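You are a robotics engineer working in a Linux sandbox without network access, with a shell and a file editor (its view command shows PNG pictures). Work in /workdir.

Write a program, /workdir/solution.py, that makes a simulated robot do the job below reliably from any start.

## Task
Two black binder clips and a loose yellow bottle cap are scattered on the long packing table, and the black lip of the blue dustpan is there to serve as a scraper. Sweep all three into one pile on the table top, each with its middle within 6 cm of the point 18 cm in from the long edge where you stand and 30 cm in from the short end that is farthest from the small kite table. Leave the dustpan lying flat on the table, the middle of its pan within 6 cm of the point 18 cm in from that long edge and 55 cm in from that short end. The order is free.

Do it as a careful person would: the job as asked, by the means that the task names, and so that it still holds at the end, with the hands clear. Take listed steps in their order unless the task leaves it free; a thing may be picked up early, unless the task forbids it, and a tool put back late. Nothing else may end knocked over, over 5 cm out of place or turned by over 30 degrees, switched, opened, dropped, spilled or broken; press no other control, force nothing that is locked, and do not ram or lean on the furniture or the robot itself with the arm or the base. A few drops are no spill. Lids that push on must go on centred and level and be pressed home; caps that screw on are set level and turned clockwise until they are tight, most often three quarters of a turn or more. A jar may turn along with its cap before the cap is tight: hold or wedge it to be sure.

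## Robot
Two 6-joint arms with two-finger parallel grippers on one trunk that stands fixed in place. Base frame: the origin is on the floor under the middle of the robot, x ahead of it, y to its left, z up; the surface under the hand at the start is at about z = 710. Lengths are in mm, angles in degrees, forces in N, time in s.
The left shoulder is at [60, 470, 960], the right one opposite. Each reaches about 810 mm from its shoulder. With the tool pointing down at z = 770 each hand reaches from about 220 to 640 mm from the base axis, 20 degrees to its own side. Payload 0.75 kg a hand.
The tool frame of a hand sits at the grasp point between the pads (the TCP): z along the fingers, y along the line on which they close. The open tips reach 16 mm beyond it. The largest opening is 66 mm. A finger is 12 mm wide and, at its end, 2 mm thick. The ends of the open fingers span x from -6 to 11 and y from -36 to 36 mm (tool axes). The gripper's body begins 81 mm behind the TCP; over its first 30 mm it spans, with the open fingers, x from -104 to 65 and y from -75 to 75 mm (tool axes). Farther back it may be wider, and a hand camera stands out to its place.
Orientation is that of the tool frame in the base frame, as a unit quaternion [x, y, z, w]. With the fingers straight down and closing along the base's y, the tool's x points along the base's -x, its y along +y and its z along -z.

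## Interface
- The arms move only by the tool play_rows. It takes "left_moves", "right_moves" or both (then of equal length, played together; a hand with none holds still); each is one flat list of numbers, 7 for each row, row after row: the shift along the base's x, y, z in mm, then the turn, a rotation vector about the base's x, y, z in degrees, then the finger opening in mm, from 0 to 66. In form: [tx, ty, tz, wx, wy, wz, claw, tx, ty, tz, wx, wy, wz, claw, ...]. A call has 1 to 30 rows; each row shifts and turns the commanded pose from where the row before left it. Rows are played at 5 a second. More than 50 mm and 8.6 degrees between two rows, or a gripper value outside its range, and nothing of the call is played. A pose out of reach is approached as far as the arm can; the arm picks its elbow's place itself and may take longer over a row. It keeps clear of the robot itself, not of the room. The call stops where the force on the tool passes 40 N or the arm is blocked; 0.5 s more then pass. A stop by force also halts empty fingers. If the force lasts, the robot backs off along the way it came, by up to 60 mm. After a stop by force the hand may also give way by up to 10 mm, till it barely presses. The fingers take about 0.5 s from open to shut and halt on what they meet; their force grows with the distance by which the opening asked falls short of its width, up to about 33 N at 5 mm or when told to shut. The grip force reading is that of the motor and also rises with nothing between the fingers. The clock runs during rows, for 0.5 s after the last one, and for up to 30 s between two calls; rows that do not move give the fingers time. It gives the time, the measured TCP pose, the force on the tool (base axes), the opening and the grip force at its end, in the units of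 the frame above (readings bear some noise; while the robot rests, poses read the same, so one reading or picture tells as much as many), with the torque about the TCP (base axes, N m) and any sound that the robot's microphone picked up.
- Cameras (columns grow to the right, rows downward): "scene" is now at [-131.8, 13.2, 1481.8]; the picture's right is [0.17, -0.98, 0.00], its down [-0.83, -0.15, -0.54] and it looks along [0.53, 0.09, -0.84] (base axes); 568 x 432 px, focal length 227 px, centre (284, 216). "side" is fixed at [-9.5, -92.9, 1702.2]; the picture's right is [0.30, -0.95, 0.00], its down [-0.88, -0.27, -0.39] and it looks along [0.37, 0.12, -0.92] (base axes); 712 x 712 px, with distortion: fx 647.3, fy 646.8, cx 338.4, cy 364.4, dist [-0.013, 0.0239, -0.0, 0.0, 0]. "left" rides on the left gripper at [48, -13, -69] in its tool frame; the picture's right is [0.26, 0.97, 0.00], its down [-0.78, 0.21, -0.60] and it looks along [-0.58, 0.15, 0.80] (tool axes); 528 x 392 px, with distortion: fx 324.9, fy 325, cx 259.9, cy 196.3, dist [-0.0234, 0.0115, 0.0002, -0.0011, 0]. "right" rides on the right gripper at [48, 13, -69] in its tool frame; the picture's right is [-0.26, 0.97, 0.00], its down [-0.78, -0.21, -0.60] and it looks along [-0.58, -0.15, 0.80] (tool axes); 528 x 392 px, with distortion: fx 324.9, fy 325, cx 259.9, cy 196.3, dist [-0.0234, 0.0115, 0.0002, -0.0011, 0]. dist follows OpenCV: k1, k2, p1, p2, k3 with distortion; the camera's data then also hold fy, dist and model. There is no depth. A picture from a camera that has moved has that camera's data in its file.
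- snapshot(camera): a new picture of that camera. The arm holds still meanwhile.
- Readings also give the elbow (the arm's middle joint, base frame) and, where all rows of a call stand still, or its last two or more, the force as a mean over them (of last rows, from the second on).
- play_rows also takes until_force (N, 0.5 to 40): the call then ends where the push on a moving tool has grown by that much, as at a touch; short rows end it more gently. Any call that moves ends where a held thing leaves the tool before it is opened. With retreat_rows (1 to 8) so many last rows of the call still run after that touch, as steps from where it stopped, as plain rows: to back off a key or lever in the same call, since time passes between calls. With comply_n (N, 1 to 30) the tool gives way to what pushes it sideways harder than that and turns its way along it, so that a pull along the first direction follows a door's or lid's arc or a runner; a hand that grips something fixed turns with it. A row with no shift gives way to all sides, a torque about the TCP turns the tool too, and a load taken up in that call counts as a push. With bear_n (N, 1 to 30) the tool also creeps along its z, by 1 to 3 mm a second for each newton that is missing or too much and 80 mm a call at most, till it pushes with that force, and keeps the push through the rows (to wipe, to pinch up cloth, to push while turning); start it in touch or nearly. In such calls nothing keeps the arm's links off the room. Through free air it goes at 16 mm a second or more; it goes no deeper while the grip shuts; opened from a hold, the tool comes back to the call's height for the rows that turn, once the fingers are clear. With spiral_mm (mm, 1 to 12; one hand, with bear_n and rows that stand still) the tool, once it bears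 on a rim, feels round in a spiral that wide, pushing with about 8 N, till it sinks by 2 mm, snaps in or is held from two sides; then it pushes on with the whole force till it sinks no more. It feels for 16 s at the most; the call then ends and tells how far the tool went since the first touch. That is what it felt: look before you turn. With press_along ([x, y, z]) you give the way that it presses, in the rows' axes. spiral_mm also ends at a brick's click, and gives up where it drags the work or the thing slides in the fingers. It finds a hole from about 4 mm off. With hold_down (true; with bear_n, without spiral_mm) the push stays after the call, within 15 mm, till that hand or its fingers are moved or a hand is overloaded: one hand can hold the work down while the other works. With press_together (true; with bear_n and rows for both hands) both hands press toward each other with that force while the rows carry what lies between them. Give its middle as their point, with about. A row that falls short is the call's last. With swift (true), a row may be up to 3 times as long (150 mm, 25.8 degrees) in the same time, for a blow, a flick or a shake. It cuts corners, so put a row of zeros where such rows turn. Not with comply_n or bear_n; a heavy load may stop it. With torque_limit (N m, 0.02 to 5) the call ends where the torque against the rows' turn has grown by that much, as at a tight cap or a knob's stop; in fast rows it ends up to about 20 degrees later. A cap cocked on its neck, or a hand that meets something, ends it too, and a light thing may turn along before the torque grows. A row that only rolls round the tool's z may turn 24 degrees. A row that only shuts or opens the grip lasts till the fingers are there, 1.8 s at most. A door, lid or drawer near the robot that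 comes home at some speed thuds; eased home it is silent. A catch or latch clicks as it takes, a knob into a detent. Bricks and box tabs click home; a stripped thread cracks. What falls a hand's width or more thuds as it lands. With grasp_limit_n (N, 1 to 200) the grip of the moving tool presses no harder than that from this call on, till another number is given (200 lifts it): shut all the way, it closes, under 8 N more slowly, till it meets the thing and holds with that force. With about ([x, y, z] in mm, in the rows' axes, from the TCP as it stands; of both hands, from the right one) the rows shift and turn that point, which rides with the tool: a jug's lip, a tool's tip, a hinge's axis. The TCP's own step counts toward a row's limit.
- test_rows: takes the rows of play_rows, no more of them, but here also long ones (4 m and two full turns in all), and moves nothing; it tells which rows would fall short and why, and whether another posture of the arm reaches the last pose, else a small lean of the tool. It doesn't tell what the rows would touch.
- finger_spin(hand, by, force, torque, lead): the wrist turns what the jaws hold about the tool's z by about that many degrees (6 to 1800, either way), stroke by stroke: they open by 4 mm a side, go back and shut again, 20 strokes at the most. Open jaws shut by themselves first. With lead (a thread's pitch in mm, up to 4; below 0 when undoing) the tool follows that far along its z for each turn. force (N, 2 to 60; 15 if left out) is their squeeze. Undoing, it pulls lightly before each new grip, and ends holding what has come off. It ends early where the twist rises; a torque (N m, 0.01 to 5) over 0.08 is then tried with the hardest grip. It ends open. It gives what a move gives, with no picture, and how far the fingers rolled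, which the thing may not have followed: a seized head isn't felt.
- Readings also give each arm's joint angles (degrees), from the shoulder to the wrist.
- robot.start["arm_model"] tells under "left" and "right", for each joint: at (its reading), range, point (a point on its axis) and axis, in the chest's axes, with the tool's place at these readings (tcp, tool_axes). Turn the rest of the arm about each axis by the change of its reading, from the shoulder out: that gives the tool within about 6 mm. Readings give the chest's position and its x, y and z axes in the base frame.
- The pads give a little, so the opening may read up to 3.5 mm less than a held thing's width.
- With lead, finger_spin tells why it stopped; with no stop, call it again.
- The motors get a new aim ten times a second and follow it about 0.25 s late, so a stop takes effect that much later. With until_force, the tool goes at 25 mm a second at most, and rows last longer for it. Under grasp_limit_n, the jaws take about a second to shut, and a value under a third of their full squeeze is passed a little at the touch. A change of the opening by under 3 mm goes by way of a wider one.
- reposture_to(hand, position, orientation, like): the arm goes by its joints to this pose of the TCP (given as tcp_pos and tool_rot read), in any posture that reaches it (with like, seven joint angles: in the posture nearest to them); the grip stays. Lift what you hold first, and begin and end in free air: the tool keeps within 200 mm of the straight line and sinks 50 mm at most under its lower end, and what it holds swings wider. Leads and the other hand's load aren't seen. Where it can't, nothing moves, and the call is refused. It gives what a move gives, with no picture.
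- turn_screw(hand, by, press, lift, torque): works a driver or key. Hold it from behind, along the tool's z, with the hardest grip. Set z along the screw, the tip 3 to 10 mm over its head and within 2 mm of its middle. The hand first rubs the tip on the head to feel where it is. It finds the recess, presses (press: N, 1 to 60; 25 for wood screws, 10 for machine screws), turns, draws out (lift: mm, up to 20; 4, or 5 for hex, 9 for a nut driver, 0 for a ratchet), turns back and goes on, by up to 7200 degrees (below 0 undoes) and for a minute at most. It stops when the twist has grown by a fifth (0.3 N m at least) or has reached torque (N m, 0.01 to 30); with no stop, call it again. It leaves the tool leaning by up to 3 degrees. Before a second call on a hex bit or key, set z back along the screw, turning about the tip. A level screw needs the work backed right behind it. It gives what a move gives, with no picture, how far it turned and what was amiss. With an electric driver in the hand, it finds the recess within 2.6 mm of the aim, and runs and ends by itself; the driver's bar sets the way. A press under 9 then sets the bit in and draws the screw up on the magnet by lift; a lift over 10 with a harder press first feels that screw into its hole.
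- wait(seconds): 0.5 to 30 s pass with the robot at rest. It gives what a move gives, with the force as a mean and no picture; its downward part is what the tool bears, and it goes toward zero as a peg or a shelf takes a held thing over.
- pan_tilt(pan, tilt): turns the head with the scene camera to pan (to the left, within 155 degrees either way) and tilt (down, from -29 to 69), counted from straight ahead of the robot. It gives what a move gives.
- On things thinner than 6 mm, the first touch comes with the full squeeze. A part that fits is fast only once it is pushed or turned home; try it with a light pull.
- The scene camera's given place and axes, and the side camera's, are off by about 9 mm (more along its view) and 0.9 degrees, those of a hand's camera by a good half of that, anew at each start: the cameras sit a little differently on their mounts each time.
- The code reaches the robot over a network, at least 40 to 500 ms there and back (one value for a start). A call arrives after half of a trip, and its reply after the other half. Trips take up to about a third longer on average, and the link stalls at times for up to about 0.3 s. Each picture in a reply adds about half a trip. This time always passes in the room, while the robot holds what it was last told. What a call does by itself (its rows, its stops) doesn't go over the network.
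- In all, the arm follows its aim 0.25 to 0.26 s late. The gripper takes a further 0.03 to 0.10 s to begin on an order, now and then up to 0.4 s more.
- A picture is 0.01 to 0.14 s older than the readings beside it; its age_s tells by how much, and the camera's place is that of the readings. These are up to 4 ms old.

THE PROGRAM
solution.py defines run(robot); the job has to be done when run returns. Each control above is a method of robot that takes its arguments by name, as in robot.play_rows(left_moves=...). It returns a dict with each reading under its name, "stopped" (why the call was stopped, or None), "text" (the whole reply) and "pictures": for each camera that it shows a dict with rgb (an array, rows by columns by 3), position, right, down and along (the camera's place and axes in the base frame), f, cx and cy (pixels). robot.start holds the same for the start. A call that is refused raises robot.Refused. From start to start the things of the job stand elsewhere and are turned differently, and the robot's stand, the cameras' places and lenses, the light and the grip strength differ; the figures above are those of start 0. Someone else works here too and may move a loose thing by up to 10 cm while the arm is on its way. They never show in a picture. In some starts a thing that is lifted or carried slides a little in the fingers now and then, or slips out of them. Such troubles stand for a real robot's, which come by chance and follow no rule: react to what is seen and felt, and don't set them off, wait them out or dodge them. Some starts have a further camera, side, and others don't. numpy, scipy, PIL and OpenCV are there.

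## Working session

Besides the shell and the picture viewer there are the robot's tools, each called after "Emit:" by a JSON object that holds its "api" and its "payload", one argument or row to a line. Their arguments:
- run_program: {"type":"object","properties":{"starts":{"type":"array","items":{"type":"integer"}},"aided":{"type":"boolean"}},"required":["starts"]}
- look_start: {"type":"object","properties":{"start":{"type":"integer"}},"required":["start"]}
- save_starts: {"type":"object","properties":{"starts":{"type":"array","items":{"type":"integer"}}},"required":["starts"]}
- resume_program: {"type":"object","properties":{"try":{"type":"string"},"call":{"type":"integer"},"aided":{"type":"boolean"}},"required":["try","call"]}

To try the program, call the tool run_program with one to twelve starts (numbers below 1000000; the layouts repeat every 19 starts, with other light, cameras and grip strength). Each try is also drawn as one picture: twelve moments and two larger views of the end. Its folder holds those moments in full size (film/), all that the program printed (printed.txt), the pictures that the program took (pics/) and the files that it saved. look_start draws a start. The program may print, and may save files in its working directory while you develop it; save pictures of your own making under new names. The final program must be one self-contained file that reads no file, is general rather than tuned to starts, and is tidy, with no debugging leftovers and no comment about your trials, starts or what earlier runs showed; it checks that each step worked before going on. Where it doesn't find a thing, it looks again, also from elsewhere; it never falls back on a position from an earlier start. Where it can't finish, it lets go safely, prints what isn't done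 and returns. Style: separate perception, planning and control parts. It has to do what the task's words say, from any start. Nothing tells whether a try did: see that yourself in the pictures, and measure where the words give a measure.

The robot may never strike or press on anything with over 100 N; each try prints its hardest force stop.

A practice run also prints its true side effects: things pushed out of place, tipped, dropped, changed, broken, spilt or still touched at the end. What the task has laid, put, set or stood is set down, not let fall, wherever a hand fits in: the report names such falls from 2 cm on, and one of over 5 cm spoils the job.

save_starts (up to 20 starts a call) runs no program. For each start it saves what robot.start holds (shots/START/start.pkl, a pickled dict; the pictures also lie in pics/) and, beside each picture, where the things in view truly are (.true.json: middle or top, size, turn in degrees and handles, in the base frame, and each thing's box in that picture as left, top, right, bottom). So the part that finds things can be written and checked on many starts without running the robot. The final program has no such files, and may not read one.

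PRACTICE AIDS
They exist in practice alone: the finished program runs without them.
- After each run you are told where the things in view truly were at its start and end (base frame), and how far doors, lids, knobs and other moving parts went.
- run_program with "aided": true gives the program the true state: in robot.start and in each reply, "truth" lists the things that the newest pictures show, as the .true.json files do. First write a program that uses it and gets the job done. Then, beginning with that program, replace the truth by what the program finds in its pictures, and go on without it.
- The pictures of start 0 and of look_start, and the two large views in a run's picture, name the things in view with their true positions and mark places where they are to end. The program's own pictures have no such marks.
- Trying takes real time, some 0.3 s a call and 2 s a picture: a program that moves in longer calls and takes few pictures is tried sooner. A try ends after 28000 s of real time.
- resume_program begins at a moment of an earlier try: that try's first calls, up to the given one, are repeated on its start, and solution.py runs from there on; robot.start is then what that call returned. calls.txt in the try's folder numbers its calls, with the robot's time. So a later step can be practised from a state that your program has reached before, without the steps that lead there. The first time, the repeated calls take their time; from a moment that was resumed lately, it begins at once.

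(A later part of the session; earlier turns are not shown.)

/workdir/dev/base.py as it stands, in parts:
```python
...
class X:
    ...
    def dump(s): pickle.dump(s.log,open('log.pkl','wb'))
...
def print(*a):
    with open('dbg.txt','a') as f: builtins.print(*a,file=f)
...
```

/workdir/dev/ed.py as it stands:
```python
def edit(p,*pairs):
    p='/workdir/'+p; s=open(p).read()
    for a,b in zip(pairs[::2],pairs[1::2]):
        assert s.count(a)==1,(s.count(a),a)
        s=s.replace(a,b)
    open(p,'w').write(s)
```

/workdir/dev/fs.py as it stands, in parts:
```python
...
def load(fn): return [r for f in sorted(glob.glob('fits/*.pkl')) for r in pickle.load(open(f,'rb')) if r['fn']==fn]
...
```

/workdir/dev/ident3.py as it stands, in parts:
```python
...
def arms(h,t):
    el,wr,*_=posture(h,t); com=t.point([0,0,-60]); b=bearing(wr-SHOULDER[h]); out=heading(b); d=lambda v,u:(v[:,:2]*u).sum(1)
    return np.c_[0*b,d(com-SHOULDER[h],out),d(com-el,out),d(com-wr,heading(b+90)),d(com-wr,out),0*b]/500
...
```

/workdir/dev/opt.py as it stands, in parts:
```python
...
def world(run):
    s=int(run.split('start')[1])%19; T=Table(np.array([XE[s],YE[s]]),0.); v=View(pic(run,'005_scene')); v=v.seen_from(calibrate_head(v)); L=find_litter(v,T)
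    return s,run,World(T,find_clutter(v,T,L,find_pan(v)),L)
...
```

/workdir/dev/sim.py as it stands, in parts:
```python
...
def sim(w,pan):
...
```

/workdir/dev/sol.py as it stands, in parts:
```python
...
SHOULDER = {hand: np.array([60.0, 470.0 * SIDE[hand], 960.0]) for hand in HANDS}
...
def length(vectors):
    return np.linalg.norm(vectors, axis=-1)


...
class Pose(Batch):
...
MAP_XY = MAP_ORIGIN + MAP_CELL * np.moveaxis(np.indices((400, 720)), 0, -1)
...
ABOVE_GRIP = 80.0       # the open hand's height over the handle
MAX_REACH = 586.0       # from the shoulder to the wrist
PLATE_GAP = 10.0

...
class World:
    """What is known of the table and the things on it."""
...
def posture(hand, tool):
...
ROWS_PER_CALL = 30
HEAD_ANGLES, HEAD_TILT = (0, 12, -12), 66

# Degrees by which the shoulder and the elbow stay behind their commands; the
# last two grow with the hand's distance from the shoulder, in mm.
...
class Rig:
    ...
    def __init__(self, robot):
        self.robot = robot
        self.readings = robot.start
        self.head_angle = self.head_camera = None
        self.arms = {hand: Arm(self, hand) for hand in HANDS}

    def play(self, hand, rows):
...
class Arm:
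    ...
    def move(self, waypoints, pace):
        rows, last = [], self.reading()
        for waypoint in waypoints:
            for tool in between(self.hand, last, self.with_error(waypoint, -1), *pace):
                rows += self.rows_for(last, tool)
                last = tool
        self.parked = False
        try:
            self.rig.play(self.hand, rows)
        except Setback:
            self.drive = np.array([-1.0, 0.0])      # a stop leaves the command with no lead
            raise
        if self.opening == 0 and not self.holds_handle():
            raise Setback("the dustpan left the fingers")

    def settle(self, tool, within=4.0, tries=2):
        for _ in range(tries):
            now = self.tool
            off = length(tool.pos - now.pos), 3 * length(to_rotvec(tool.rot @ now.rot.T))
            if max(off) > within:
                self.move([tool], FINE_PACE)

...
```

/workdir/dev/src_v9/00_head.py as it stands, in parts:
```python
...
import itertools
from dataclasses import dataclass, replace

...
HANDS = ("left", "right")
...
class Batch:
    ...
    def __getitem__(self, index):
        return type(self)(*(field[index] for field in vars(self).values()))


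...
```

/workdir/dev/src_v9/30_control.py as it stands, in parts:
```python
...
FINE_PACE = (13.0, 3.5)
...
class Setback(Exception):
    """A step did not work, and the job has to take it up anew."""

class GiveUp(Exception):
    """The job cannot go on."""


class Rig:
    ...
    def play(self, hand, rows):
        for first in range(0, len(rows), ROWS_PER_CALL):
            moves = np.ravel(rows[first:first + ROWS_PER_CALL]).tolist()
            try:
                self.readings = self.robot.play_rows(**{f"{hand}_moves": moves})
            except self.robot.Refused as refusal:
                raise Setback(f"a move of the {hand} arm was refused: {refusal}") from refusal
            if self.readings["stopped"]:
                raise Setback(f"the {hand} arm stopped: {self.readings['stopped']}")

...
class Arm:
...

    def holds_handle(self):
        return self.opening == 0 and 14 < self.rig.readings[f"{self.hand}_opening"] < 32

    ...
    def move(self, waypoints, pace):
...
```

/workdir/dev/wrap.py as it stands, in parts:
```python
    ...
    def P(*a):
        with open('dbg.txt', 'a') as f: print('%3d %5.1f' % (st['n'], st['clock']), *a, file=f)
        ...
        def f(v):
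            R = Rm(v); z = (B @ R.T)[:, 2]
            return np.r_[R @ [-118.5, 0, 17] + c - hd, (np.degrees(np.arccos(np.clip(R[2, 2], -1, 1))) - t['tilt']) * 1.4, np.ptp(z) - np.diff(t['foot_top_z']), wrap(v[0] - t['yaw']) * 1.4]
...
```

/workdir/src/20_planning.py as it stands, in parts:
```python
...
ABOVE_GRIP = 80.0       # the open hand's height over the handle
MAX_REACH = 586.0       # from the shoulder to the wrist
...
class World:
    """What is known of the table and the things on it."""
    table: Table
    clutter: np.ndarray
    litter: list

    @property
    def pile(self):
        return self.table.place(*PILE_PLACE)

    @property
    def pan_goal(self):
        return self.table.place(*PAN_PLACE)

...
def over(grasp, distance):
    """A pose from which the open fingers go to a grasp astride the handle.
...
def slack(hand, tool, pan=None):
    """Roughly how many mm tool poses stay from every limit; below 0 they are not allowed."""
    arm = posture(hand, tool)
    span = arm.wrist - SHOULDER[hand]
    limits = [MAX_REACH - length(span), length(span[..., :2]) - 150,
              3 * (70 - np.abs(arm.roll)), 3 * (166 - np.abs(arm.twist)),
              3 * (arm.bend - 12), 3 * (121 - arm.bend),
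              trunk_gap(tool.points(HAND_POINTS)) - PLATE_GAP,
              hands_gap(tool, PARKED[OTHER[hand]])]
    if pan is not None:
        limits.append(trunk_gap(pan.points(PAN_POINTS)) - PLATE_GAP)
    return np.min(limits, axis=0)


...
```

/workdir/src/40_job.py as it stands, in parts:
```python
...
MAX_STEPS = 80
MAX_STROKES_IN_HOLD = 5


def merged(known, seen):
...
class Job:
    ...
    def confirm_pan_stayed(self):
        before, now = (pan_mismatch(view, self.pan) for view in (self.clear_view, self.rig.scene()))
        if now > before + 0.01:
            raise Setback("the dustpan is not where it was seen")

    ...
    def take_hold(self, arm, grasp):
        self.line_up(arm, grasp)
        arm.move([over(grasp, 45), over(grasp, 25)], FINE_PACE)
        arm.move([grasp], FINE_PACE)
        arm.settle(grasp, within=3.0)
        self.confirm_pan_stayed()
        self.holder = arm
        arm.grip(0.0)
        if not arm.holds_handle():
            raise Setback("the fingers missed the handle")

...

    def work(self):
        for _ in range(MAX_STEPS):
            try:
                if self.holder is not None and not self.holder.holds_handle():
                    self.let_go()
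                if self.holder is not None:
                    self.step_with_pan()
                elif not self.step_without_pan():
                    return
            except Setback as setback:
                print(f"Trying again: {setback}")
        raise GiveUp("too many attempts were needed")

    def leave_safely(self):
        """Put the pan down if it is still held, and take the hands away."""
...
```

View /workdir/pics/a.png

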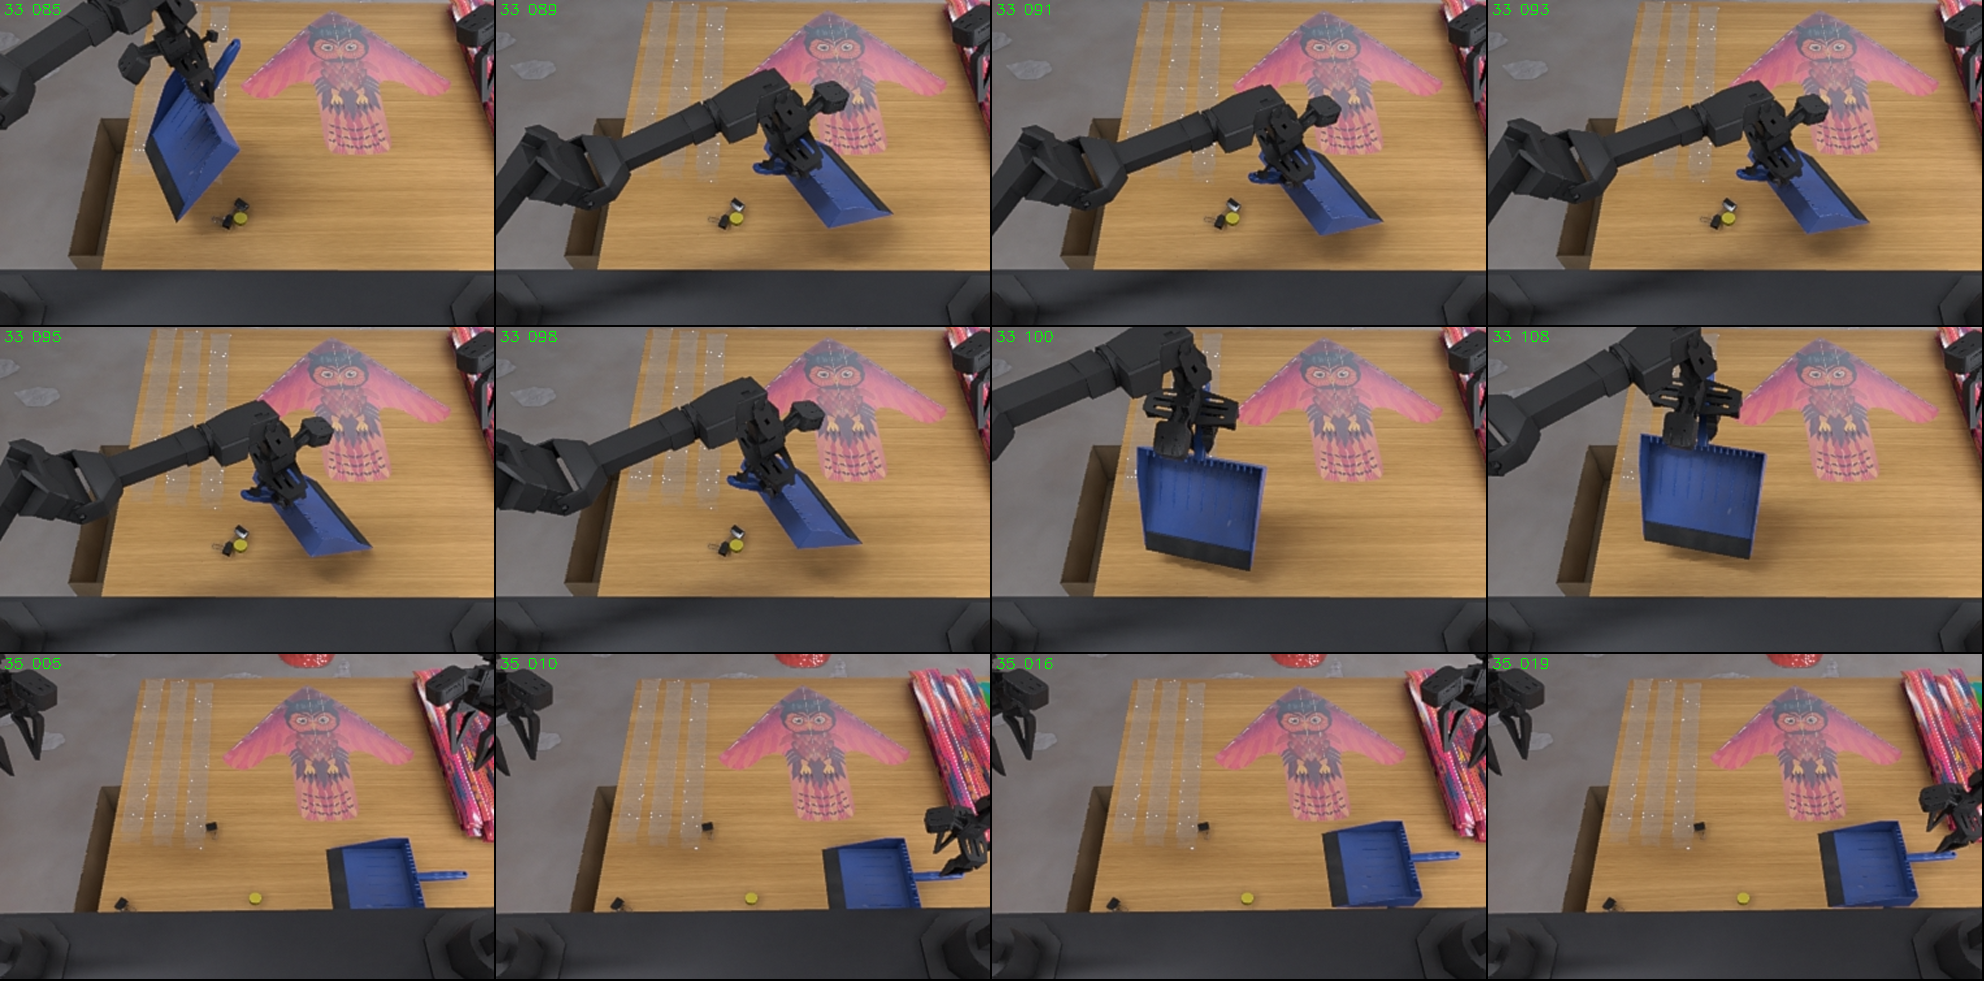

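```bash
cd /workdir/dev && cat > fr.py <<'E'
from rp import *
import pickle,glob,os
from multiprocessing import Pool
def one(f):
    try: L=pickle.load(open(f,'rb'))
    except Exception: return []
    o=[]
    for e in L:
        if len(e)!=4 or e[0]!='play_rows': continue
        n,kw,l,h=e; hand=list(kw)[0].split('_')[0]
        t=Pose(np.array(l[hand+'_tcp_pos']),Rotation.from_quat(l[hand+'_tool_rot']).as_matrix()); a=posture(hand,t); sp=a.wrist-SHOULDER[hand]
        F=np.array(l[hand+'_force']); o.append((f[8:-8],length(sp),length(F),F@sp/length(sp),t.pos[2],hand))
    return o
if __name__=='__main__':
    with Pool(2) as P: R=sum(P.map(one,sorted(glob.glob('../runs/0[1-4]*/log.pkl'))),[])
    pickle.dump(R,open('fr.pkl','wb'))
    A=np.array([r[1:5] for r in R])
    for lo,hi in ((0,400),(400,450),(450,500),(500,530),(530,550),(550,560),(560,570),(570,580),(580,590),(590,620)):
        m=(A[:,0]>=lo)&(A[:,0]<hi)
        if m.any(): print(lo,hi,m.sum(),np.percentile(A[m,1],[50,90,99,100]).round())
    for r in sorted(R,key=lambda r:-r[2])[:25]: print(r[0],np.round(r[1:5]),r[5])
E
python3 fr.py; grep -l "force on the tool" ../runs/0[1-9][0-9]*/printed.txt
```

```text
0 400 1452 [11. 16. 18. 20.]
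400 450 1321 [15. 19. 20. 28.]
450 500 2957 [15. 21. 24. 27.]
500 530 3198 [18. 24. 27. 29.]
530 550 2251 [22. 27. 30. 32.]
550 560 1081 [22. 29. 32. 34.]
560 570 709 [25. 30. 34. 35.]
570 580 426 [27. 33. 36. 39.]
580 590 184 [30. 35. 37. 37.]
590 620 59 [33. 37. 38. 38.]
027_start380014 [580.  39.  38. 815.] left
033_start475033 [592.  38. -38. 969.] left
018_start3809 [592.  38.  37. 960.] left
026_start380000 [589.  37. -37. 950.] left
013_start9 [594.  37. -37. 979.] right
018_start3809 [594.  37. -37. 980.] right
020_start5709 [595.  37. -37. 983.] right
016_start1909 [582.  37.  36. 902.] right
024_start190009 [599.  37. -37. 982.] right
014_start14 [592.  37. -37. 967.] left
011_start0 [582.  37. -37. 986.] left
022_start7600 [587.  37. -37. 955.] left
024_start190014 [592.  36. -36. 900.] left
014_start14 [588.  36. -36. 940.] left
018_start3816 [591.  36. -36. 942.] right
015_start111 [570.  36.  34. 929.] left
019_start3808 [592.  36. -36. 969.] left
027_start380009 [586.  36. -36. 947.] right
024_start190009 [576.  36.  35. 910.] right
026_start380000 [593.  36. -36. 972.] left
033_start475033 [591.  36. -36. 920.] left
014_start14 [576.  36.  34. 968.] left
033_start475033 [575.  36.  35. 815.] left
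027_start380014 [594.  36. -35. 909.] left
024_start9514 [586.  35. -35. 914.] left
../runs/013_start4/printed.txt
../runs/016_start1909/printed.txt
../runs/017_start1901/printed.txt
../runs/017_start6/printed.txt
../runs/019_start3808/printed.txt
../runs/032_start475033/printed.txt
../runs/032_start475035/printed.txt
```

```bash
cd /workdir/dev && cat sim.py; grep -n "slack\|plan_carry\|best_in_reach\|World(" ../src/*.py | cut -c1-150; grep -ln "slack(\|plan_carry\|best_in_reach" *.py
```

```text
from sol import *
from data import *
import time,sys,pickle,os
np.set_printoptions(suppress=True,precision=0,linewidth=200)
if not os.path.exists('worlds.pkl'):
    W=[]
    for k,D in survey().items():
        v=View(D['scene_ahead']); v=v.seen_from(calibrate_head(v)); T={(t['name'],tuple(t.get('centre',[]))):t for n in D if isinstance(D[n],dict) and n!='start' for t in D[n]['truth']}.values()
        tb=(np.array([D['xe'],D['ye']],float),0.); L=[('cap' if t['name']=='lid' else 'clip',np.array(t['centre'][:2]),1) for t in T if t['name'] in('lid','binder clip')]
        pan=find_pan(v); W.append((tb,find_clutter(v,Table(*tb),find_litter(v,Table(*tb)),pan),L,pan.pos[:2],pan.yaw))
    pickle.dump(W,open('worlds.pkl','wb'))
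W=pickle.load(open('worlds.pkl','rb')); eye=np.array([-142,0,1471.])
DR=[]
def sim(w,pan):
    out=[]; hand='right'; hold=False; n=0; done=[]
    for it in range(25):
        if not hold:
            if not w.strays() and w.pan_in_place(pan): return out,True
            r=plan_pick_up(w,hand,pan)
            if r is None: hand=OTHER[hand]; r=plan_pick_up(w,hand,pan)
            if r is None: return out+['NOPICK %s %d'%(pan.point([-171,0,0])[:2],pan.yaw)],False
            out.append('%s(l%d s%d)'%(hand[0].upper(),r.lean,r.slide)); tool=r.stages(40)[-1][0]; hold=True; n+=1; continue
        pl=[t.xy for t in w.litter]; way=plan_stand_aside(w,hand,tool,40,eye,pl)
        if way: tool=way[-1]; out.append('v%d'%hiding(hand,tool,pan_held_by(tool,40),eye,pl))
        s=StrokePlanner(hand,40,30 if n==1 else 60,done).next_stroke(w); r=None
        if s is None:
            r=None if w.strays() else plan_lay_down(w,hand,40)
            if r is None: r=plan_lay_down(w,hand,40,OTHER[hand])
            if r is None: s=StrokePlanner(hand,40,np.inf,done).next_stroke(w); out.append('forced')
            if r is None and s is None: return out+['STUCK'],False
        way=plan_carry(hand,tool,s.stages(40)[0][0] if s else r.stages(40)[-1][0],40)
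        if way is None: out.append('NOWAY')
        elif len(way)>1: out.append('hub')
        if s:
            tool=s.stages(40)[-1][0]; E=[s.meeting(t)[0] for t in w.litter]; DR.append((hand,s))
            mv=''.join(str(i) for i,(t,e) in enumerate(zip(w.litter,E)) if length(t.xy-e)>1)
            for t,e in zip(w.litter,E): t.xy=e
            out.append('%s%s:%d%s/p%d/sc%d/T%d'%(('B' if s.bank else '')+('drag' if s.drawn else 'push'),mv,wrap(s.course),'k%d'%round(s.front-s.course) if abs(s.front-s.course)>1 else '',s.pitch,s.score,-clutter_score(w,s[None])[0]))
        else:
            pan=pan_pose(r.lip,r.yaw); out.append('lay%s y%d l%d s%d'%(pan.point(PAN_MIDDLE)[:2]-w.pan_goal,r.yaw,r.lean,r.slide)); hold=False; hand=OTHER[hand]
    return out,False
if __name__=='__main__':
  ims=[]
  for k,(tb,c,L,lip,yaw) in enumerate(W):
    t=time.time(); out,ok=sim(World(Table(*tb),c,[Sighting(*l) for l in sorted(L,key=lambda l:(l[0],-l[1][1]))]),pan_pose(lip,yaw)); print(k,ok,'%.1fs'%(time.time()-t),' '.join(out))
    im=np.full(c.shape+(3,),255,np.uint8); im[Table(*tb).inset(MAP_XY)>0]=(230,200,150); im[c>0]=(170,170,220); im[MAP_XY[...,0]<169]//=2
    px=lambda p:np.round((np.array(p)-MAP_ORIGIN)/2).astype(np.int32)[...,::-1]
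    for l in L: cv2.circle(im,px(l[1]).tolist(),7,(0,0,0),-1)
    cv2.circle(im,px(Table(*tb).place(180,300)).tolist(),30,(0,150,0))
    for h,s in DR:
        e=s.landing_points(np.array([-121.5,121.5])); d=s.lip_at(s.travel)-s.start; col=(255,0,0) if h=='right' else (0,0,255)
        cv2.polylines(im,[px([e[0],e[1],e[1]+d,e[0]+d]).copy()],True,col); cv2.polylines(im,[px(e).copy()],False,col,2)
    DR.clear(); ims.append(im[::-1,::-1][90:,50:490])
  mont(ims,4,labels=range(19))
../src/20_planning.py:195:def slack(hand, tool, pan=None):
../src/20_planning.py:229:def plan_carry(hand, start, end, hinge):
../src/20_planning.py:231:    def slack_at(tools):
../src/20_planning.py:232:        return np.min(slack(hand, tools, pan_held_by(tools, hinge)))
../src/20_planning.py:234:    def slack_along(way):
../src/20_planning.py:235:        return min(slack_at(between(hand, a, b, 30, 10)) for a, b in zip([start] + way, way))
../src/20_planning.py:243:            if slack_along(way) >= min(wanted, slack_at(start), slack_at(end)) - 3:
../src/20_planning.py:277:    cost[slack(hand, tools, pans) < 15] = np.inf
../src/20_planning.py:278:    ways = (plan_carry(hand, tool, tools[i], hinge) for i in np.argsort(cost)[:8])
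../src/20_planning.py:457:def best_in_reach(strokes, hand, hinge):
../src/20_planning.py:464:        room = np.min([slack(hand, *stage) for stage in some.stages(hinge)], axis=0)
../src/20_planning.py:484:            if stroke := best_in_reach(strokes, hand, self.hinge if own else HANGING):
../src/20_planning.py:545:    def slack(self, hand, hinge):
../src/20_planning.py:547:        return np.min([slack(hand, grasp), slack(hand, over(grasp, ABOVE_GRIP)),
../src/20_planning.py:549:                      + [slack(hand, *stage) for stage in stages], axis=0)
../src/20_planning.py:574:    room = rests.slack(hand, hinge)
../src/20_planning.py:596:    room = np.min([slack(hand, tool) for tool in (over(grasps, ABOVE_GRIP), grasps, ends)], axis=0)
../src/40_job.py:72:                self.world = World(found[1], np.zeros(MAP_XY.shape[:2], int), litter)
../src/40_job.py:194:        way = plan_carry(arm.hand, arm.tool, tool, self.hinge)
../src/40_job.py:318:            way = above and plan_carry(arm.hand, arm.tool, above, self.hinge)
shove.py
sim.py
sol.py
sol_old.py
solution_v5_plain.py
solution_v7_plain.py
solution_v8_plain.py
solution_v9_plain.py
```

```bash
cd /workdir/dev && python3 - <<'E'
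from ed import edit
edit('src/00_head.py','from dataclasses import dataclass, replace','from dataclasses import dataclass, field, replace',
'return type(self)(*(field[index] for field in vars(self).values()))','return type(self)(*(value[index] for value in vars(self).values()))')
edit('src/20_planning.py',
'''    """What is known of the table and the things on it."""
    table: Table
    clutter: np.ndarray
    litter: list
''','''    """What is known of the table, the things on it, and how far each arm can stretch."""
    table: Table
    clutter: np.ndarray
    litter: list
    reach: dict = field(default_factory=lambda: dict.fromkeys(HANDS, MAX_REACH))
''',
'def slack(hand, tool, pan=None):','def slack(world, hand, tool, pan=None):',
'limits = [MAX_REACH - length(span),','limits = [world.reach[hand] - length(span),',
'def plan_carry(hand, start, end, hinge):','def plan_carry(world, hand, start, end, hinge):',
'np.min(slack(hand, tools, pan_held_by','np.min(slack(world, hand, tools, pan_held_by',
'cost[slack(hand, tools, pans)','cost[slack(world, hand, tools, pans)',
'(plan_carry(hand, tool, tools[i]','(plan_carry(world, hand, tool, tools[i]',
'def best_in_reach(strokes,','def best_in_reach(world, strokes,',
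'[slack(hand, *stage) for stage in some','[slack(world, hand, *stage) for stage in some',
':= best_in_reach(strokes,',':= best_in_reach(world, strokes,',
'def slack(self, hand, hinge):','def slack(self, world, hand, hinge):',
'[slack(hand, grasp), slack(hand, over(','[slack(world, hand, grasp), slack(world, hand, over(',
'+ [slack(hand, *stage) for stage in stages]','+ [slack(world, hand, *stage) for stage in stages]',
'rests.slack(hand, hinge)','rests.slack(world, hand, hinge)',
'''    room = np.min([slack(hand, tool) for tool in (over(grasps, ABOVE_GRIP), grasps, ends)], axis=0)
''','''    stages = over(grasps, ABOVE_GRIP), grasps, ends
    room = np.min([slack(world, hand, tool) for tool in stages], axis=0)
''')
edit('src/30_control.py',
'''class GiveUp(Exception):''','''class Stopped(Setback):
    """An arm did not finish a move."""

    def __init__(self, hand, why):
        super().__init__(f"the {hand} arm stopped: {why}")
        self.hand = hand


class GiveUp(Exception):''',
'''raise Setback(f"the {hand} arm stopped: {self.readings['stopped']}")''','''raise Stopped(hand, self.readings["stopped"])''',
'''    def holds_handle(self):''','''    def stretch(self):
        return length(posture(self.hand, self.tool).wrist - SHOULDER[self.hand])

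    def holds_handle(self):''')
edit('src/40_job.py',
'MAX_STROKES_IN_HOLD = 5\n','MAX_STROKES_IN_HOLD = 5\nEASY_REACH, REACH_STEP = 562.0, 8.0\n',
'plan_carry(arm.hand, arm.tool, tool,','plan_carry(self.world, arm.hand, arm.tool, tool,',
'plan_carry(arm.hand, arm.tool, above,','plan_carry(self.world, arm.hand, arm.tool, above,',
'''        arm.move([over(grasp, 45), over(grasp, 25)], FINE_PACE)
''','''        arm.move([over(grasp, 45), over(grasp, 25)], FINE_PACE)
        self.confirm_pan_stayed()
''',
'''    def work(self):''','''    def ease_reach(self, arm):
        """In a nearly straight arm, friction alone can read as enough force to stop it."""
        if self.world is not None and arm.stretch() > EASY_REACH:
            self.world.reach[arm.hand] = max(self.world.reach[arm.hand] - REACH_STEP, EASY_REACH)

    def work(self):''',
'''                print(f"Trying again: {setback}")
''','''                print(f"Trying again: {setback}")
                if isinstance(setback, Stopped):
                    self.ease_reach(self.rig.arms[setback.hand])
''')
edit('dev/sim.py','way=plan_carry(hand,','way=plan_carry(w,hand,',"W=pickle.load(open('worlds.pkl','rb'));","import sol; sol.MAX_REACH=float(os.environ.get('R',MAX_REACH))\nW=pickle.load(open('worlds.pkl','rb'));")
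E
./build.sh dev; export OMP_NUM_THREADS=1; (R=586 python3 sim.py > simE586.txt; R=570 python3 sim.py > simE570.txt) & (R=578 python3 sim.py > simE578.txt;  R=562 python3 sim.py > simE562.txt); wait; for r in 586 578 570 562; do echo $r: ok $(grep -c True simE$r.txt) strokes $(grep -o 'drag\|push' simE$r.txt | wc -l) lays $(grep -o 'lay' simE$r.txt | wc -l); grep False simE$r.txt | cut -c1-400; done; cat simE586.txt | cut -c1-330
```

```text
586: ok 19 strokes 61 lays 38
578: ok 19 strokes 63 lays 38
570: ok 19 strokes 63 lays 38
562: ok 19 strokes 64 lays 40
0 True 2.0s R(l8 s35) lay[  0. -32.] y-90 l0 s0 L(l24 s0) v0 drag1:-82/p39/sc177/T0 v0 drag0:47/p39/sc150/T0 v0 drag02:119/p39/sc156/T0 v0 lay[0. 0.] y-60 l16 s0
1 True 13.5s R(l8 s0) push2:142/p55/sc146/T0 drag02:-6/p39/sc9/T0 v0 push0:94/p47/sc146/T0 lay[64. 64.] y-45 l8 s0 L(l24 s0) v0 hub drag1:-10/p39/sc205/T0 v0 hub lay[0. 0.] y-75 l24 s0
2 True 9.6s R(l8 s35) drag2:145k11/p39/sc154/T0 v0 push0:60/p55/sc129/T0 v0 lay[ 0. 32.] y-60 l8 s0 L(l24 s0) v0 push1:-72k21/p55/sc108/T0 v0 lay[ 0. 24.] y-60 l24 s0
3 True 6.6s R(l8 s35) push02:118/p31/sc177/T0 lay[ 32. -32.] y-75 l0 s0 L(l24 s0) drag0:31/p39/sc172/T0 v0 drag1:-97/p47/sc162/T0 v0 lay[0. 0.] y-60 l16 s0
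4 True 7.5s R(l-8 s70) push2:125k-21/p31/sc165/T0 lay[0. 0.] y-90 l8 s0 L(l24 s0) drag0:60/p31/sc144/T0 v0 Bpush1:-115/p47/sc92/T37 lay[0. 0.] y-75 l24 s35
5 True 8.9s R(l8 s0) lay[0. 0.] y-90 l-8 s0 L(l24 s0) v1 drag1:-75/p47/sc175/T4 v0 drag0:53/p39/sc152/T0 v0 Bdrag2:177/p39/sc88/T35 v0 lay[0. 0.] y-60 l16 s0
6 True 2.0s R(l8 s35) lay[  0. -96.] y-60 l0 s0 L(l16 s0) v0 drag2:132k-21/p31/sc186/T0 v0 drag0:53/p39/sc152/T0 v0 drag1:-56/p39/sc150/T0 v0 lay[0. 0.] y-60 l8 s0
7 True 8.1s R(l8 s35) drag2:160k21/p39/sc105/T0 v0 lay[0. 0.] y-90 l8 s0 L(l24 s0) drag0:60/p31/sc144/T0 v0 Bpush1:-104/p47/sc95/T64 lay[0. 0.] y-75 l24 s35
8 True 10.4s R(l8 s0) drag02:-145/p31/sc-29/T0 v0 push02:96/p39/sc223/T0 lay[0. 0.] y-60 l8 s0 L(l24 s0) drag01:-78k11/p55/sc238/T0 v0 hub drag0:18/p47/sc127/T0 v0 lay[0. 0.] y-60 l24 s0
9 True 7.6s R(l8 s0) push02:124/p47/sc158/T0 hub lay[0. 0.] y-75 l8 s0 L(l24 s0) hub drag1:-39k21/p47/sc287/T0 v0 drag0:37/p39/sc165/T0 v0 lay[0. 0.] y-60 l24 s0
10 True 5.8s R(l8 s35) push02:140/p55/sc122/T0 hub lay[0. 0.] y-90 l8 s0 L(l24 s0) drag0:59/p31/sc149/T0 v0 push1:-103k-21/p47/sc97/T0 lay[0. 0.] y-75 l24 s35
11 True 8.0s R(l8 s0) push0:60/p47/sc131/T0 v0 drag2:142k21/p39/sc108/T0 v0 lay[0. 0.] y-60 l8 s0 L(l24 s0) drag1:-100k11/p47/sc173/T0 v0 lay[0. 0.] y-60 l24 s0
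12 True 4.2s R(l8 s35) Bdrag2:-175/p31/sc-34/T21 v0 push02:90/p39/sc218/T0 v0 lay[0. 0.] y-60 l0 s0 L(l16 s0) drag1:-91/p39/sc153/T0 v0 drag0:4/p39/sc123/T0 v0 lay[0. 0.] y-60 l16 s0
13 True 9.2s R(l8 s35) drag2:-147/p31/sc-8/T0 v0 push02:103/p31/sc176/T0 lay[  0. -32.] y-60 l8 s0 L(l24 s0) drag1:-71/p47/sc195/T0 v0 drag0:17/p39/sc152/T0 v0 lay[0. 0.] y-60 l16 s0
14 True 7.7s R(l0 s0) drag02:138/p47/sc158/T0 v0 push0:55/p55/sc121/T0 v0 lay[ 0. 32.] y-60 l8 s0 L(l24 s0) v0 drag1:-68/p55/sc181/T32 v0 hub lay[ 0. 24.] y-60 l24 s0
15 True 6.3s R(l8 s0) push02:60/p31/sc132/T0 v0 lay[ -0. -32.] y-30 l8 s0 L(l24 s0) v0 drag01:-21k11/p47/sc202/T0 v0 drag2:146/p39/sc145/T0 v0 lay[0. 0.] y-60 l16 s0
16 True 12.4s R(l8 s35) lay[0. 0.] y-90 l8 s0 L(l24 s0) v0 Bdrag1:-70/p47/sc196/T22 v0 drag0:60/p31/sc144/T0 v0 Bdrag2:176/p39/sc108/T44 v0 lay[0. 0.] y-75 l24 s35
17 True 12.6s R(l8 s35) push02:129k11/p47/sc123/T0 hub lay[64. -0.] y-105 l-8 s0 L(l24 s0) drag0:59k-11/p31/sc215/T0 v0 Bdrag1:-96/p39/sc112/T43 v0 lay[ 0. -0.] y-105 l24 s70
18 True 11.1s R(l0 s0) hub lay[  0. -32.] y-90 l0 s0 L(l24 s0) v0 drag0:53/p39/sc156/T0 v0 drag1:-51/p55/sc147/T17 v0 drag2:136/p39/sc145/T7 v0 lay[0. 0.] y-60 l16 s0
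```

```bash
cd /workdir/dev && diff <(cut -d' ' -f1,4- simE586.txt) <(cut -d' ' -f1,4- simE578.txt) | grep '^>' | cut -c1-300; sed -n 1,60p stress.py; cat sim2.py | head -40
```

```text
> 0 R(l8 s35) lay[-32. -32.] y-90 l0 s0 L(l24 s0) v0 drag1:-81k11/p47/sc175/T0 v0 drag0:47/p39/sc150/T0 v0 drag02:119/p39/sc156/T0 v0 lay[0. 0.] y-60 l24 s0
> 1 R(l8 s0) push2:142/p55/sc142/T0 drag02:-6/p39/sc5/T0 v0 push0:94/p47/sc146/T0 lay[64. 64.] y-45 l8 s0 L(l24 s0) v0 hub drag1:-10/p47/sc203/T0 v0 hub lay[-12.   0.] y-75 l24 s0
> 2 R(l8 s35) drag2:145k11/p39/sc154/T0 v0 push0:53/p55/sc128/T0 v0 lay[ 0. 32.] y-60 l8 s0 L(l24 s0) v0 push1:-72k21/p55/sc108/T0 v0 lay[ 0. 24.] y-60 l24 s0
> 3 R(l8 s35) push02:118/p31/sc171/T0 lay[-32. -32.] y-90 l0 s0 L(l24 s0) hub drag0:31/p39/sc172/T0 v0 drag1:-97/p47/sc162/T0 v0 lay[0. 0.] y-60 l24 s0
> 4 R(l-8 s70) hub drag2:163/p39/sc31/T0 v0 push02:90/p47/sc175/T0 lay[0. 0.] y-90 l8 s0 L(l24 s0) hub drag0:3/p39/sc125/T0 v0 Bpush1:-115/p47/sc92/T37 lay[0. 0.] y-75 l24 s35
> 5 R(l8 s0) lay[-32.   0.] y-90 l-8 s0 L(l24 s0) v1 drag1:-75/p47/sc175/T4 v0 drag0:53/p39/sc152/T0 v0 Bdrag2:177/p39/sc88/T35 v0 lay[0. 0.] y-60 l24 s0
> 6 R(l8 s35) lay[   0. -128.] y-60 l8 s0 L(l24 s0) v0 drag2:132k-21/p31/sc182/T0 v0 drag0:53/p39/sc152/T0 v0 drag1:-56/p39/sc150/T0 v0 lay[0. 0.] y-60 l8 s0
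> 7 R(l8 s35) drag2:160k21/p39/sc101/T0 v0 lay[0. 0.] y-90 l8 s0 L(l24 s0) drag0:53/p31/sc139/T0 v0 Bpush1:-104/p47/sc95/T64 lay[0. 0.] y-75 l24 s35
> 8 R(l8 s0) drag02:-145/p31/sc-29/T0 v0 push02:96/p39/sc223/T0 lay[0. 0.] y-60 l8 s0 L(l24 s0) drag01:-78k11/p55/sc238/T0 v0 drag0:27/p39/sc124/T0 v0 lay[0. 0.] y-60 l24 s0
> 9 R(l8 s0) drag2:164/p39/sc37/T0 v0 push02:82/p39/sc174/T0 v0 lay[0. 0.] y-60 l8 s0 L(l24 s0) hub drag01:-39k21/p47/sc308/T0 v0 lay[0. 0.] y-60 l24 s0
> 10 R(l8 s35) push02:140/p55/sc114/T0 hub lay[0. 0.] y-90 l8 s0 L(l24 s0) drag0:59/p31/sc141/T0 v0 push1:-103k-21/p47/sc97/T0 lay[0. 0.] y-75 l24 s35
> 11 R(l8 s0) push0:60/p47/sc128/T0 v0 drag2:142k21/p39/sc100/T0 v0 lay[0. 0.] y-60 l8 s0 L(l24 s0) drag1:-100k11/p47/sc173/T0 v0 lay[0. 0.] y-60 l24 s0
> 12 R(l8 s35) Bdrag2:-175/p31/sc-34/T21 v0 push02:90/p31/sc215/T0 v0 lay[0. 0.] y-60 l0 s0 L(l24 s0) drag1:-91/p39/sc153/T0 v0 drag0:15/p39/sc121/T0 v0 lay[0. 0.] y-60 l24 s0
> 13 R(l8 s35) drag2:-147/p31/sc-15/T0 v0 push02:103/p31/sc176/T0 lay[  0. -32.] y-60 l8 s0 L(l24 s0) drag1:-71/p47/sc195/T0 v0 drag0:17/p39/sc152/T0 v0 lay[0. 0.] y-60 l24 s0
> 14 R(l0 s0) drag2:135k11/p47/sc153/T0 v0 push0:53/p55/sc128/T0 v0 lay[ 0. 32.] y-60 l8 s0 L(l24 s0) v0 hub drag1:-4/p39/sc8/T0 v0 drag1:-89/p55/sc215/T0 v0 lay[ 0. 24.] y-60 l24 s0
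> 15 R(l8 s0) push02:60/p31/sc132/T0 v0 lay[ -0. -32.] y-30 l16 s0 L(l24 s0) v0 drag01:-21k11/p47/sc202/T0 v0 drag2:146/p39/sc145/T0 v0 lay[0. 0.] y-60 l16 s0
> 16 R(l8 s35) lay[0. 0.] y-90 l8 s0 L(l24 s0) v8 Bdrag1:-70/p47/sc190/T22 v0 drag0:53/p31/sc139/T0 v0 Bdrag2:176/p39/sc108/T44 v0 lay[0. 0.] y-75 l24 s35
> 17 R(l8 s35) push02:129k11/p39/sc122/T0 lay[ 32. -64.] y-90 l8 s0 L(l24 s0) drag0:59k-11/p31/sc213/T0 v0 Bdrag1:-96/p39/sc112/T43 v0 hub lay[ 0. -0.] y-105 l24 s70
> 18 R(l0 s0) hub lay[-32. -32.] y-90 l0 s0 L(l24 s0) v0 drag0:53/p39/sc156/T0 v0 drag1:-51/p55/sc147/T17 v0 drag02:133k-11/p31/sc144/T0 v0 lay[0. 0.] y-60 l24 s0
from rp import *
from data import XE,YE
import glob,os
from multiprocessing import Pool
V={'plain':{}, 'dark':dict(level=135),'bright':dict(level=250),'blue':dict(cast=.15),'red':dict(cast=-.15),'green':dict(g=.06),'magenta':dict(g=-.06),'blur':dict(blur=.9),'grain':dict(noise=5)}
def woodlevel(rgb):
    r,g,b=rgb.astype(float).transpose(2,0,1); w=((r-b)/(r+b+20)>.2)&(abs((g-r)/(g+r+20)+.13)<.08)&(r>90); return np.median(rgb[w],0)
def alter(p,level=None,cast=None,g=0,blur=0,noise=0):
    a=p['rgb'].astype(np.float32); w=woodlevel(p['rgb'])
    if level: a*=level/w[0]
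    if cast: a*=np.exp([-cast,0,cast])/(w/w[1]/WOOD_HUE)
    a*=np.exp([0,g,0])
    if blur: a=cv2.GaussianBlur(a,(0,0),blur)
    a+=np.random.default_rng(0).normal(0,noise,a.shape)
    return dict(p,rgb=np.clip(a,0,255).astype(np.uint8))
def one(a):
    run,name=a; s=int(run.split('start')[1])%19; v=View(alter(pic(run,'005_scene'),**V[name])); v=v.seen_from(calibrate_head(v)); tb=find_short_end(v)
    if tb is None: return run,name,'no end'
    L=find_litter(v,tb); r=register(View(alter(pic(run,'006_left'),**V[name])),tb,L,False); pan=find_pan(v); T=Table(np.array([XE[s],YE[s]]),0.)
    return run,name,(len(L),None if r is None else round(float(length(r[1].place(180,300)-T.place(180,300)))),None if pan is None else pan.point(GRIP).round(),None if pan is None else int((find_clutter(v,T,L,pan)[:260]>0).sum()))
if __name__=='__main__':
    allr=[d[8:] for d in sorted(glob.glob('../runs/0[12]*_start*')) if os.path.exists(d+'/pics/006_left.png') and int(d[8:11])>=16]
    for n in('005_scene','006_left'):
        W=np.array([woodlevel(pic(r,n)['rgb']) for r in allr]); print(n,np.percentile(W[:,0],[0,5,50,95,100]),W[:,0].std(),'green sd',np.log(W[:,1]/np.sqrt(W[:,0]*W[:,2])).std())
    runs=allr[-24:]
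    with Pool(2) as P: R={(r,n):o for r,n,o in P.map(one,[(r,n) for r in runs for n in V])}
    for r in runs:
        b=R[r,'plain']
        for n in V:
            o=R[r,n]
            if isinstance(o,str) or o[0]!=b[0] or (o[1] is None)!=(b[1] is None) or (o[1] or 0)>8 or o[2] is None or length(o[2]-b[2])>5 or not .6<o[3]/b[3]<1.5: print(r,n,o,'plain',b)
from sim import *
from multiprocessing import Pool
def one(a):
    k,seed=a; tb,c,L,lip,yaw=W[k]; r=np.random.default_rng(seed*100+k); T=Table(*tb); pan=pan_pose(lip,yaw)
    while True:
        S=[Sighting(l[0],l[1].astype(float).copy(),1) for l in sorted(L,key=lambda l:(l[0],-l[1][1]))]; i=r.integers(3); S[i].xy=S[i].xy+r.uniform(50,100)*heading(r.uniform(0,360)); w=World(T,c,S)
        if T.inset(S[i].xy)>30 and not w.clutter_at(S[i].xy) and Rest(lip,np.array(yaw),0,np.array(0.)).litter_gap(S)>0: break
    xy=S[i].xy.copy(); out,ok=sim(w,pan); n=sum('/p' in o for o in out)
    print(k,seed,ok,S[i].kind,xy,'edge',tb[0],n,'' if ok and n<7 else ' '.join(out[:12]),flush=True)
if __name__=='__main__':
    with Pool(2) as p: p.map(one,[(k,s) for s in range(3) for k in range(19)],1)
```

```bash
cd /workdir/dev && python3 - <<'E'
from ed import edit
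edit('src/00_head.py','from dataclasses import dataclass, field, replace','from dataclasses import dataclass, replace')
edit('src/20_planning.py',
'''    reach: dict = field(default_factory=lambda: dict.fromkeys(HANDS, MAX_REACH))
''','''    reach: dict
''',
'''MAX_REACH = 586.0       # from the shoulder to the wrist
''','')
edit('src/30_control.py',
'''class Stopped(Setback):
    """An arm did not finish a move."""

    def __init__(self, hand, why):
        super().__init__(f"the {hand} arm stopped: {why}")
        self.hand = hand


''','',
'''raise Stopped(hand, self.readings["stopped"])''','''raise Setback(f"the {hand} arm stopped: {self.readings['stopped']}")''',
'''    def stretch(self):
        return length(posture(self.hand, self.tool).wrist - SHOULDER[self.hand])

''','',
'''HEAD_ANGLES, HEAD_TILT = (0, 12, -12), 66
''','''HEAD_ANGLES, HEAD_TILT = (0, 12, -12), 66
FULL_REACH, EASY_REACH, REACH_STEP = 586.0, 562.0, 8.0      # from the shoulder to the wrist
''',
'''        self.head_angle = self.head_camera = None
''','''        self.head_angle = self.head_camera = None
        self.reach = dict.fromkeys(HANDS, FULL_REACH)
''',
'''with no lead
''','''with no lead
            self.ease_reach(waypoints)
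''',
'''    def settle(self, tool''','''    def ease_reach(self, waypoints):
        """In a nearly straight arm, friction alone can read as enough force to stop it."""
        stretch = max(length(posture(self.hand, t).wrist - SHOULDER[self.hand]) for t in waypoints)
        if stretch > EASY_REACH and "force" in (self.rig.readings.get("stopped") or ""):
            self.rig.reach[self.hand] = max(self.rig.reach[self.hand] - REACH_STEP, EASY_REACH)

    def settle(self, tool''')
edit('src/40_job.py',
'EASY_REACH, REACH_STEP = 562.0, 8.0\n','',
'''    def ease_reach(self, arm):
        """In a nearly straight arm, friction alone can read as enough force to stop it."""
        if self.world is not None and arm.stretch() > EASY_REACH:
            self.world.reach[arm.hand] = max(self.world.reach[arm.hand] - REACH_STEP, EASY_REACH)

''','',
'''                if isinstance(setback, Stopped):
                    self.ease_reach(self.rig.arms[setback.hand])
''','',
'''                self.world = World(found[1], np.zeros(MAP_XY.shape[:2], int), litter)
''','''                bare = np.zeros(MAP_XY.shape[:2], int)
                self.world = World(found[1], bare, litter, self.rig.reach)
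''')
edit('dev/sim.py',"import sol; sol.MAX_REACH=float(os.environ.get('R',MAX_REACH))","import sol; World=lambda *a: sol.World(*a,dict.fromkeys(HANDS,float(os.environ.get('R',FULL_REACH))))")
E
./build.sh dev; awk 'length>100' sol.py; python3 -c "import sol"
```

```text
(no output)
```

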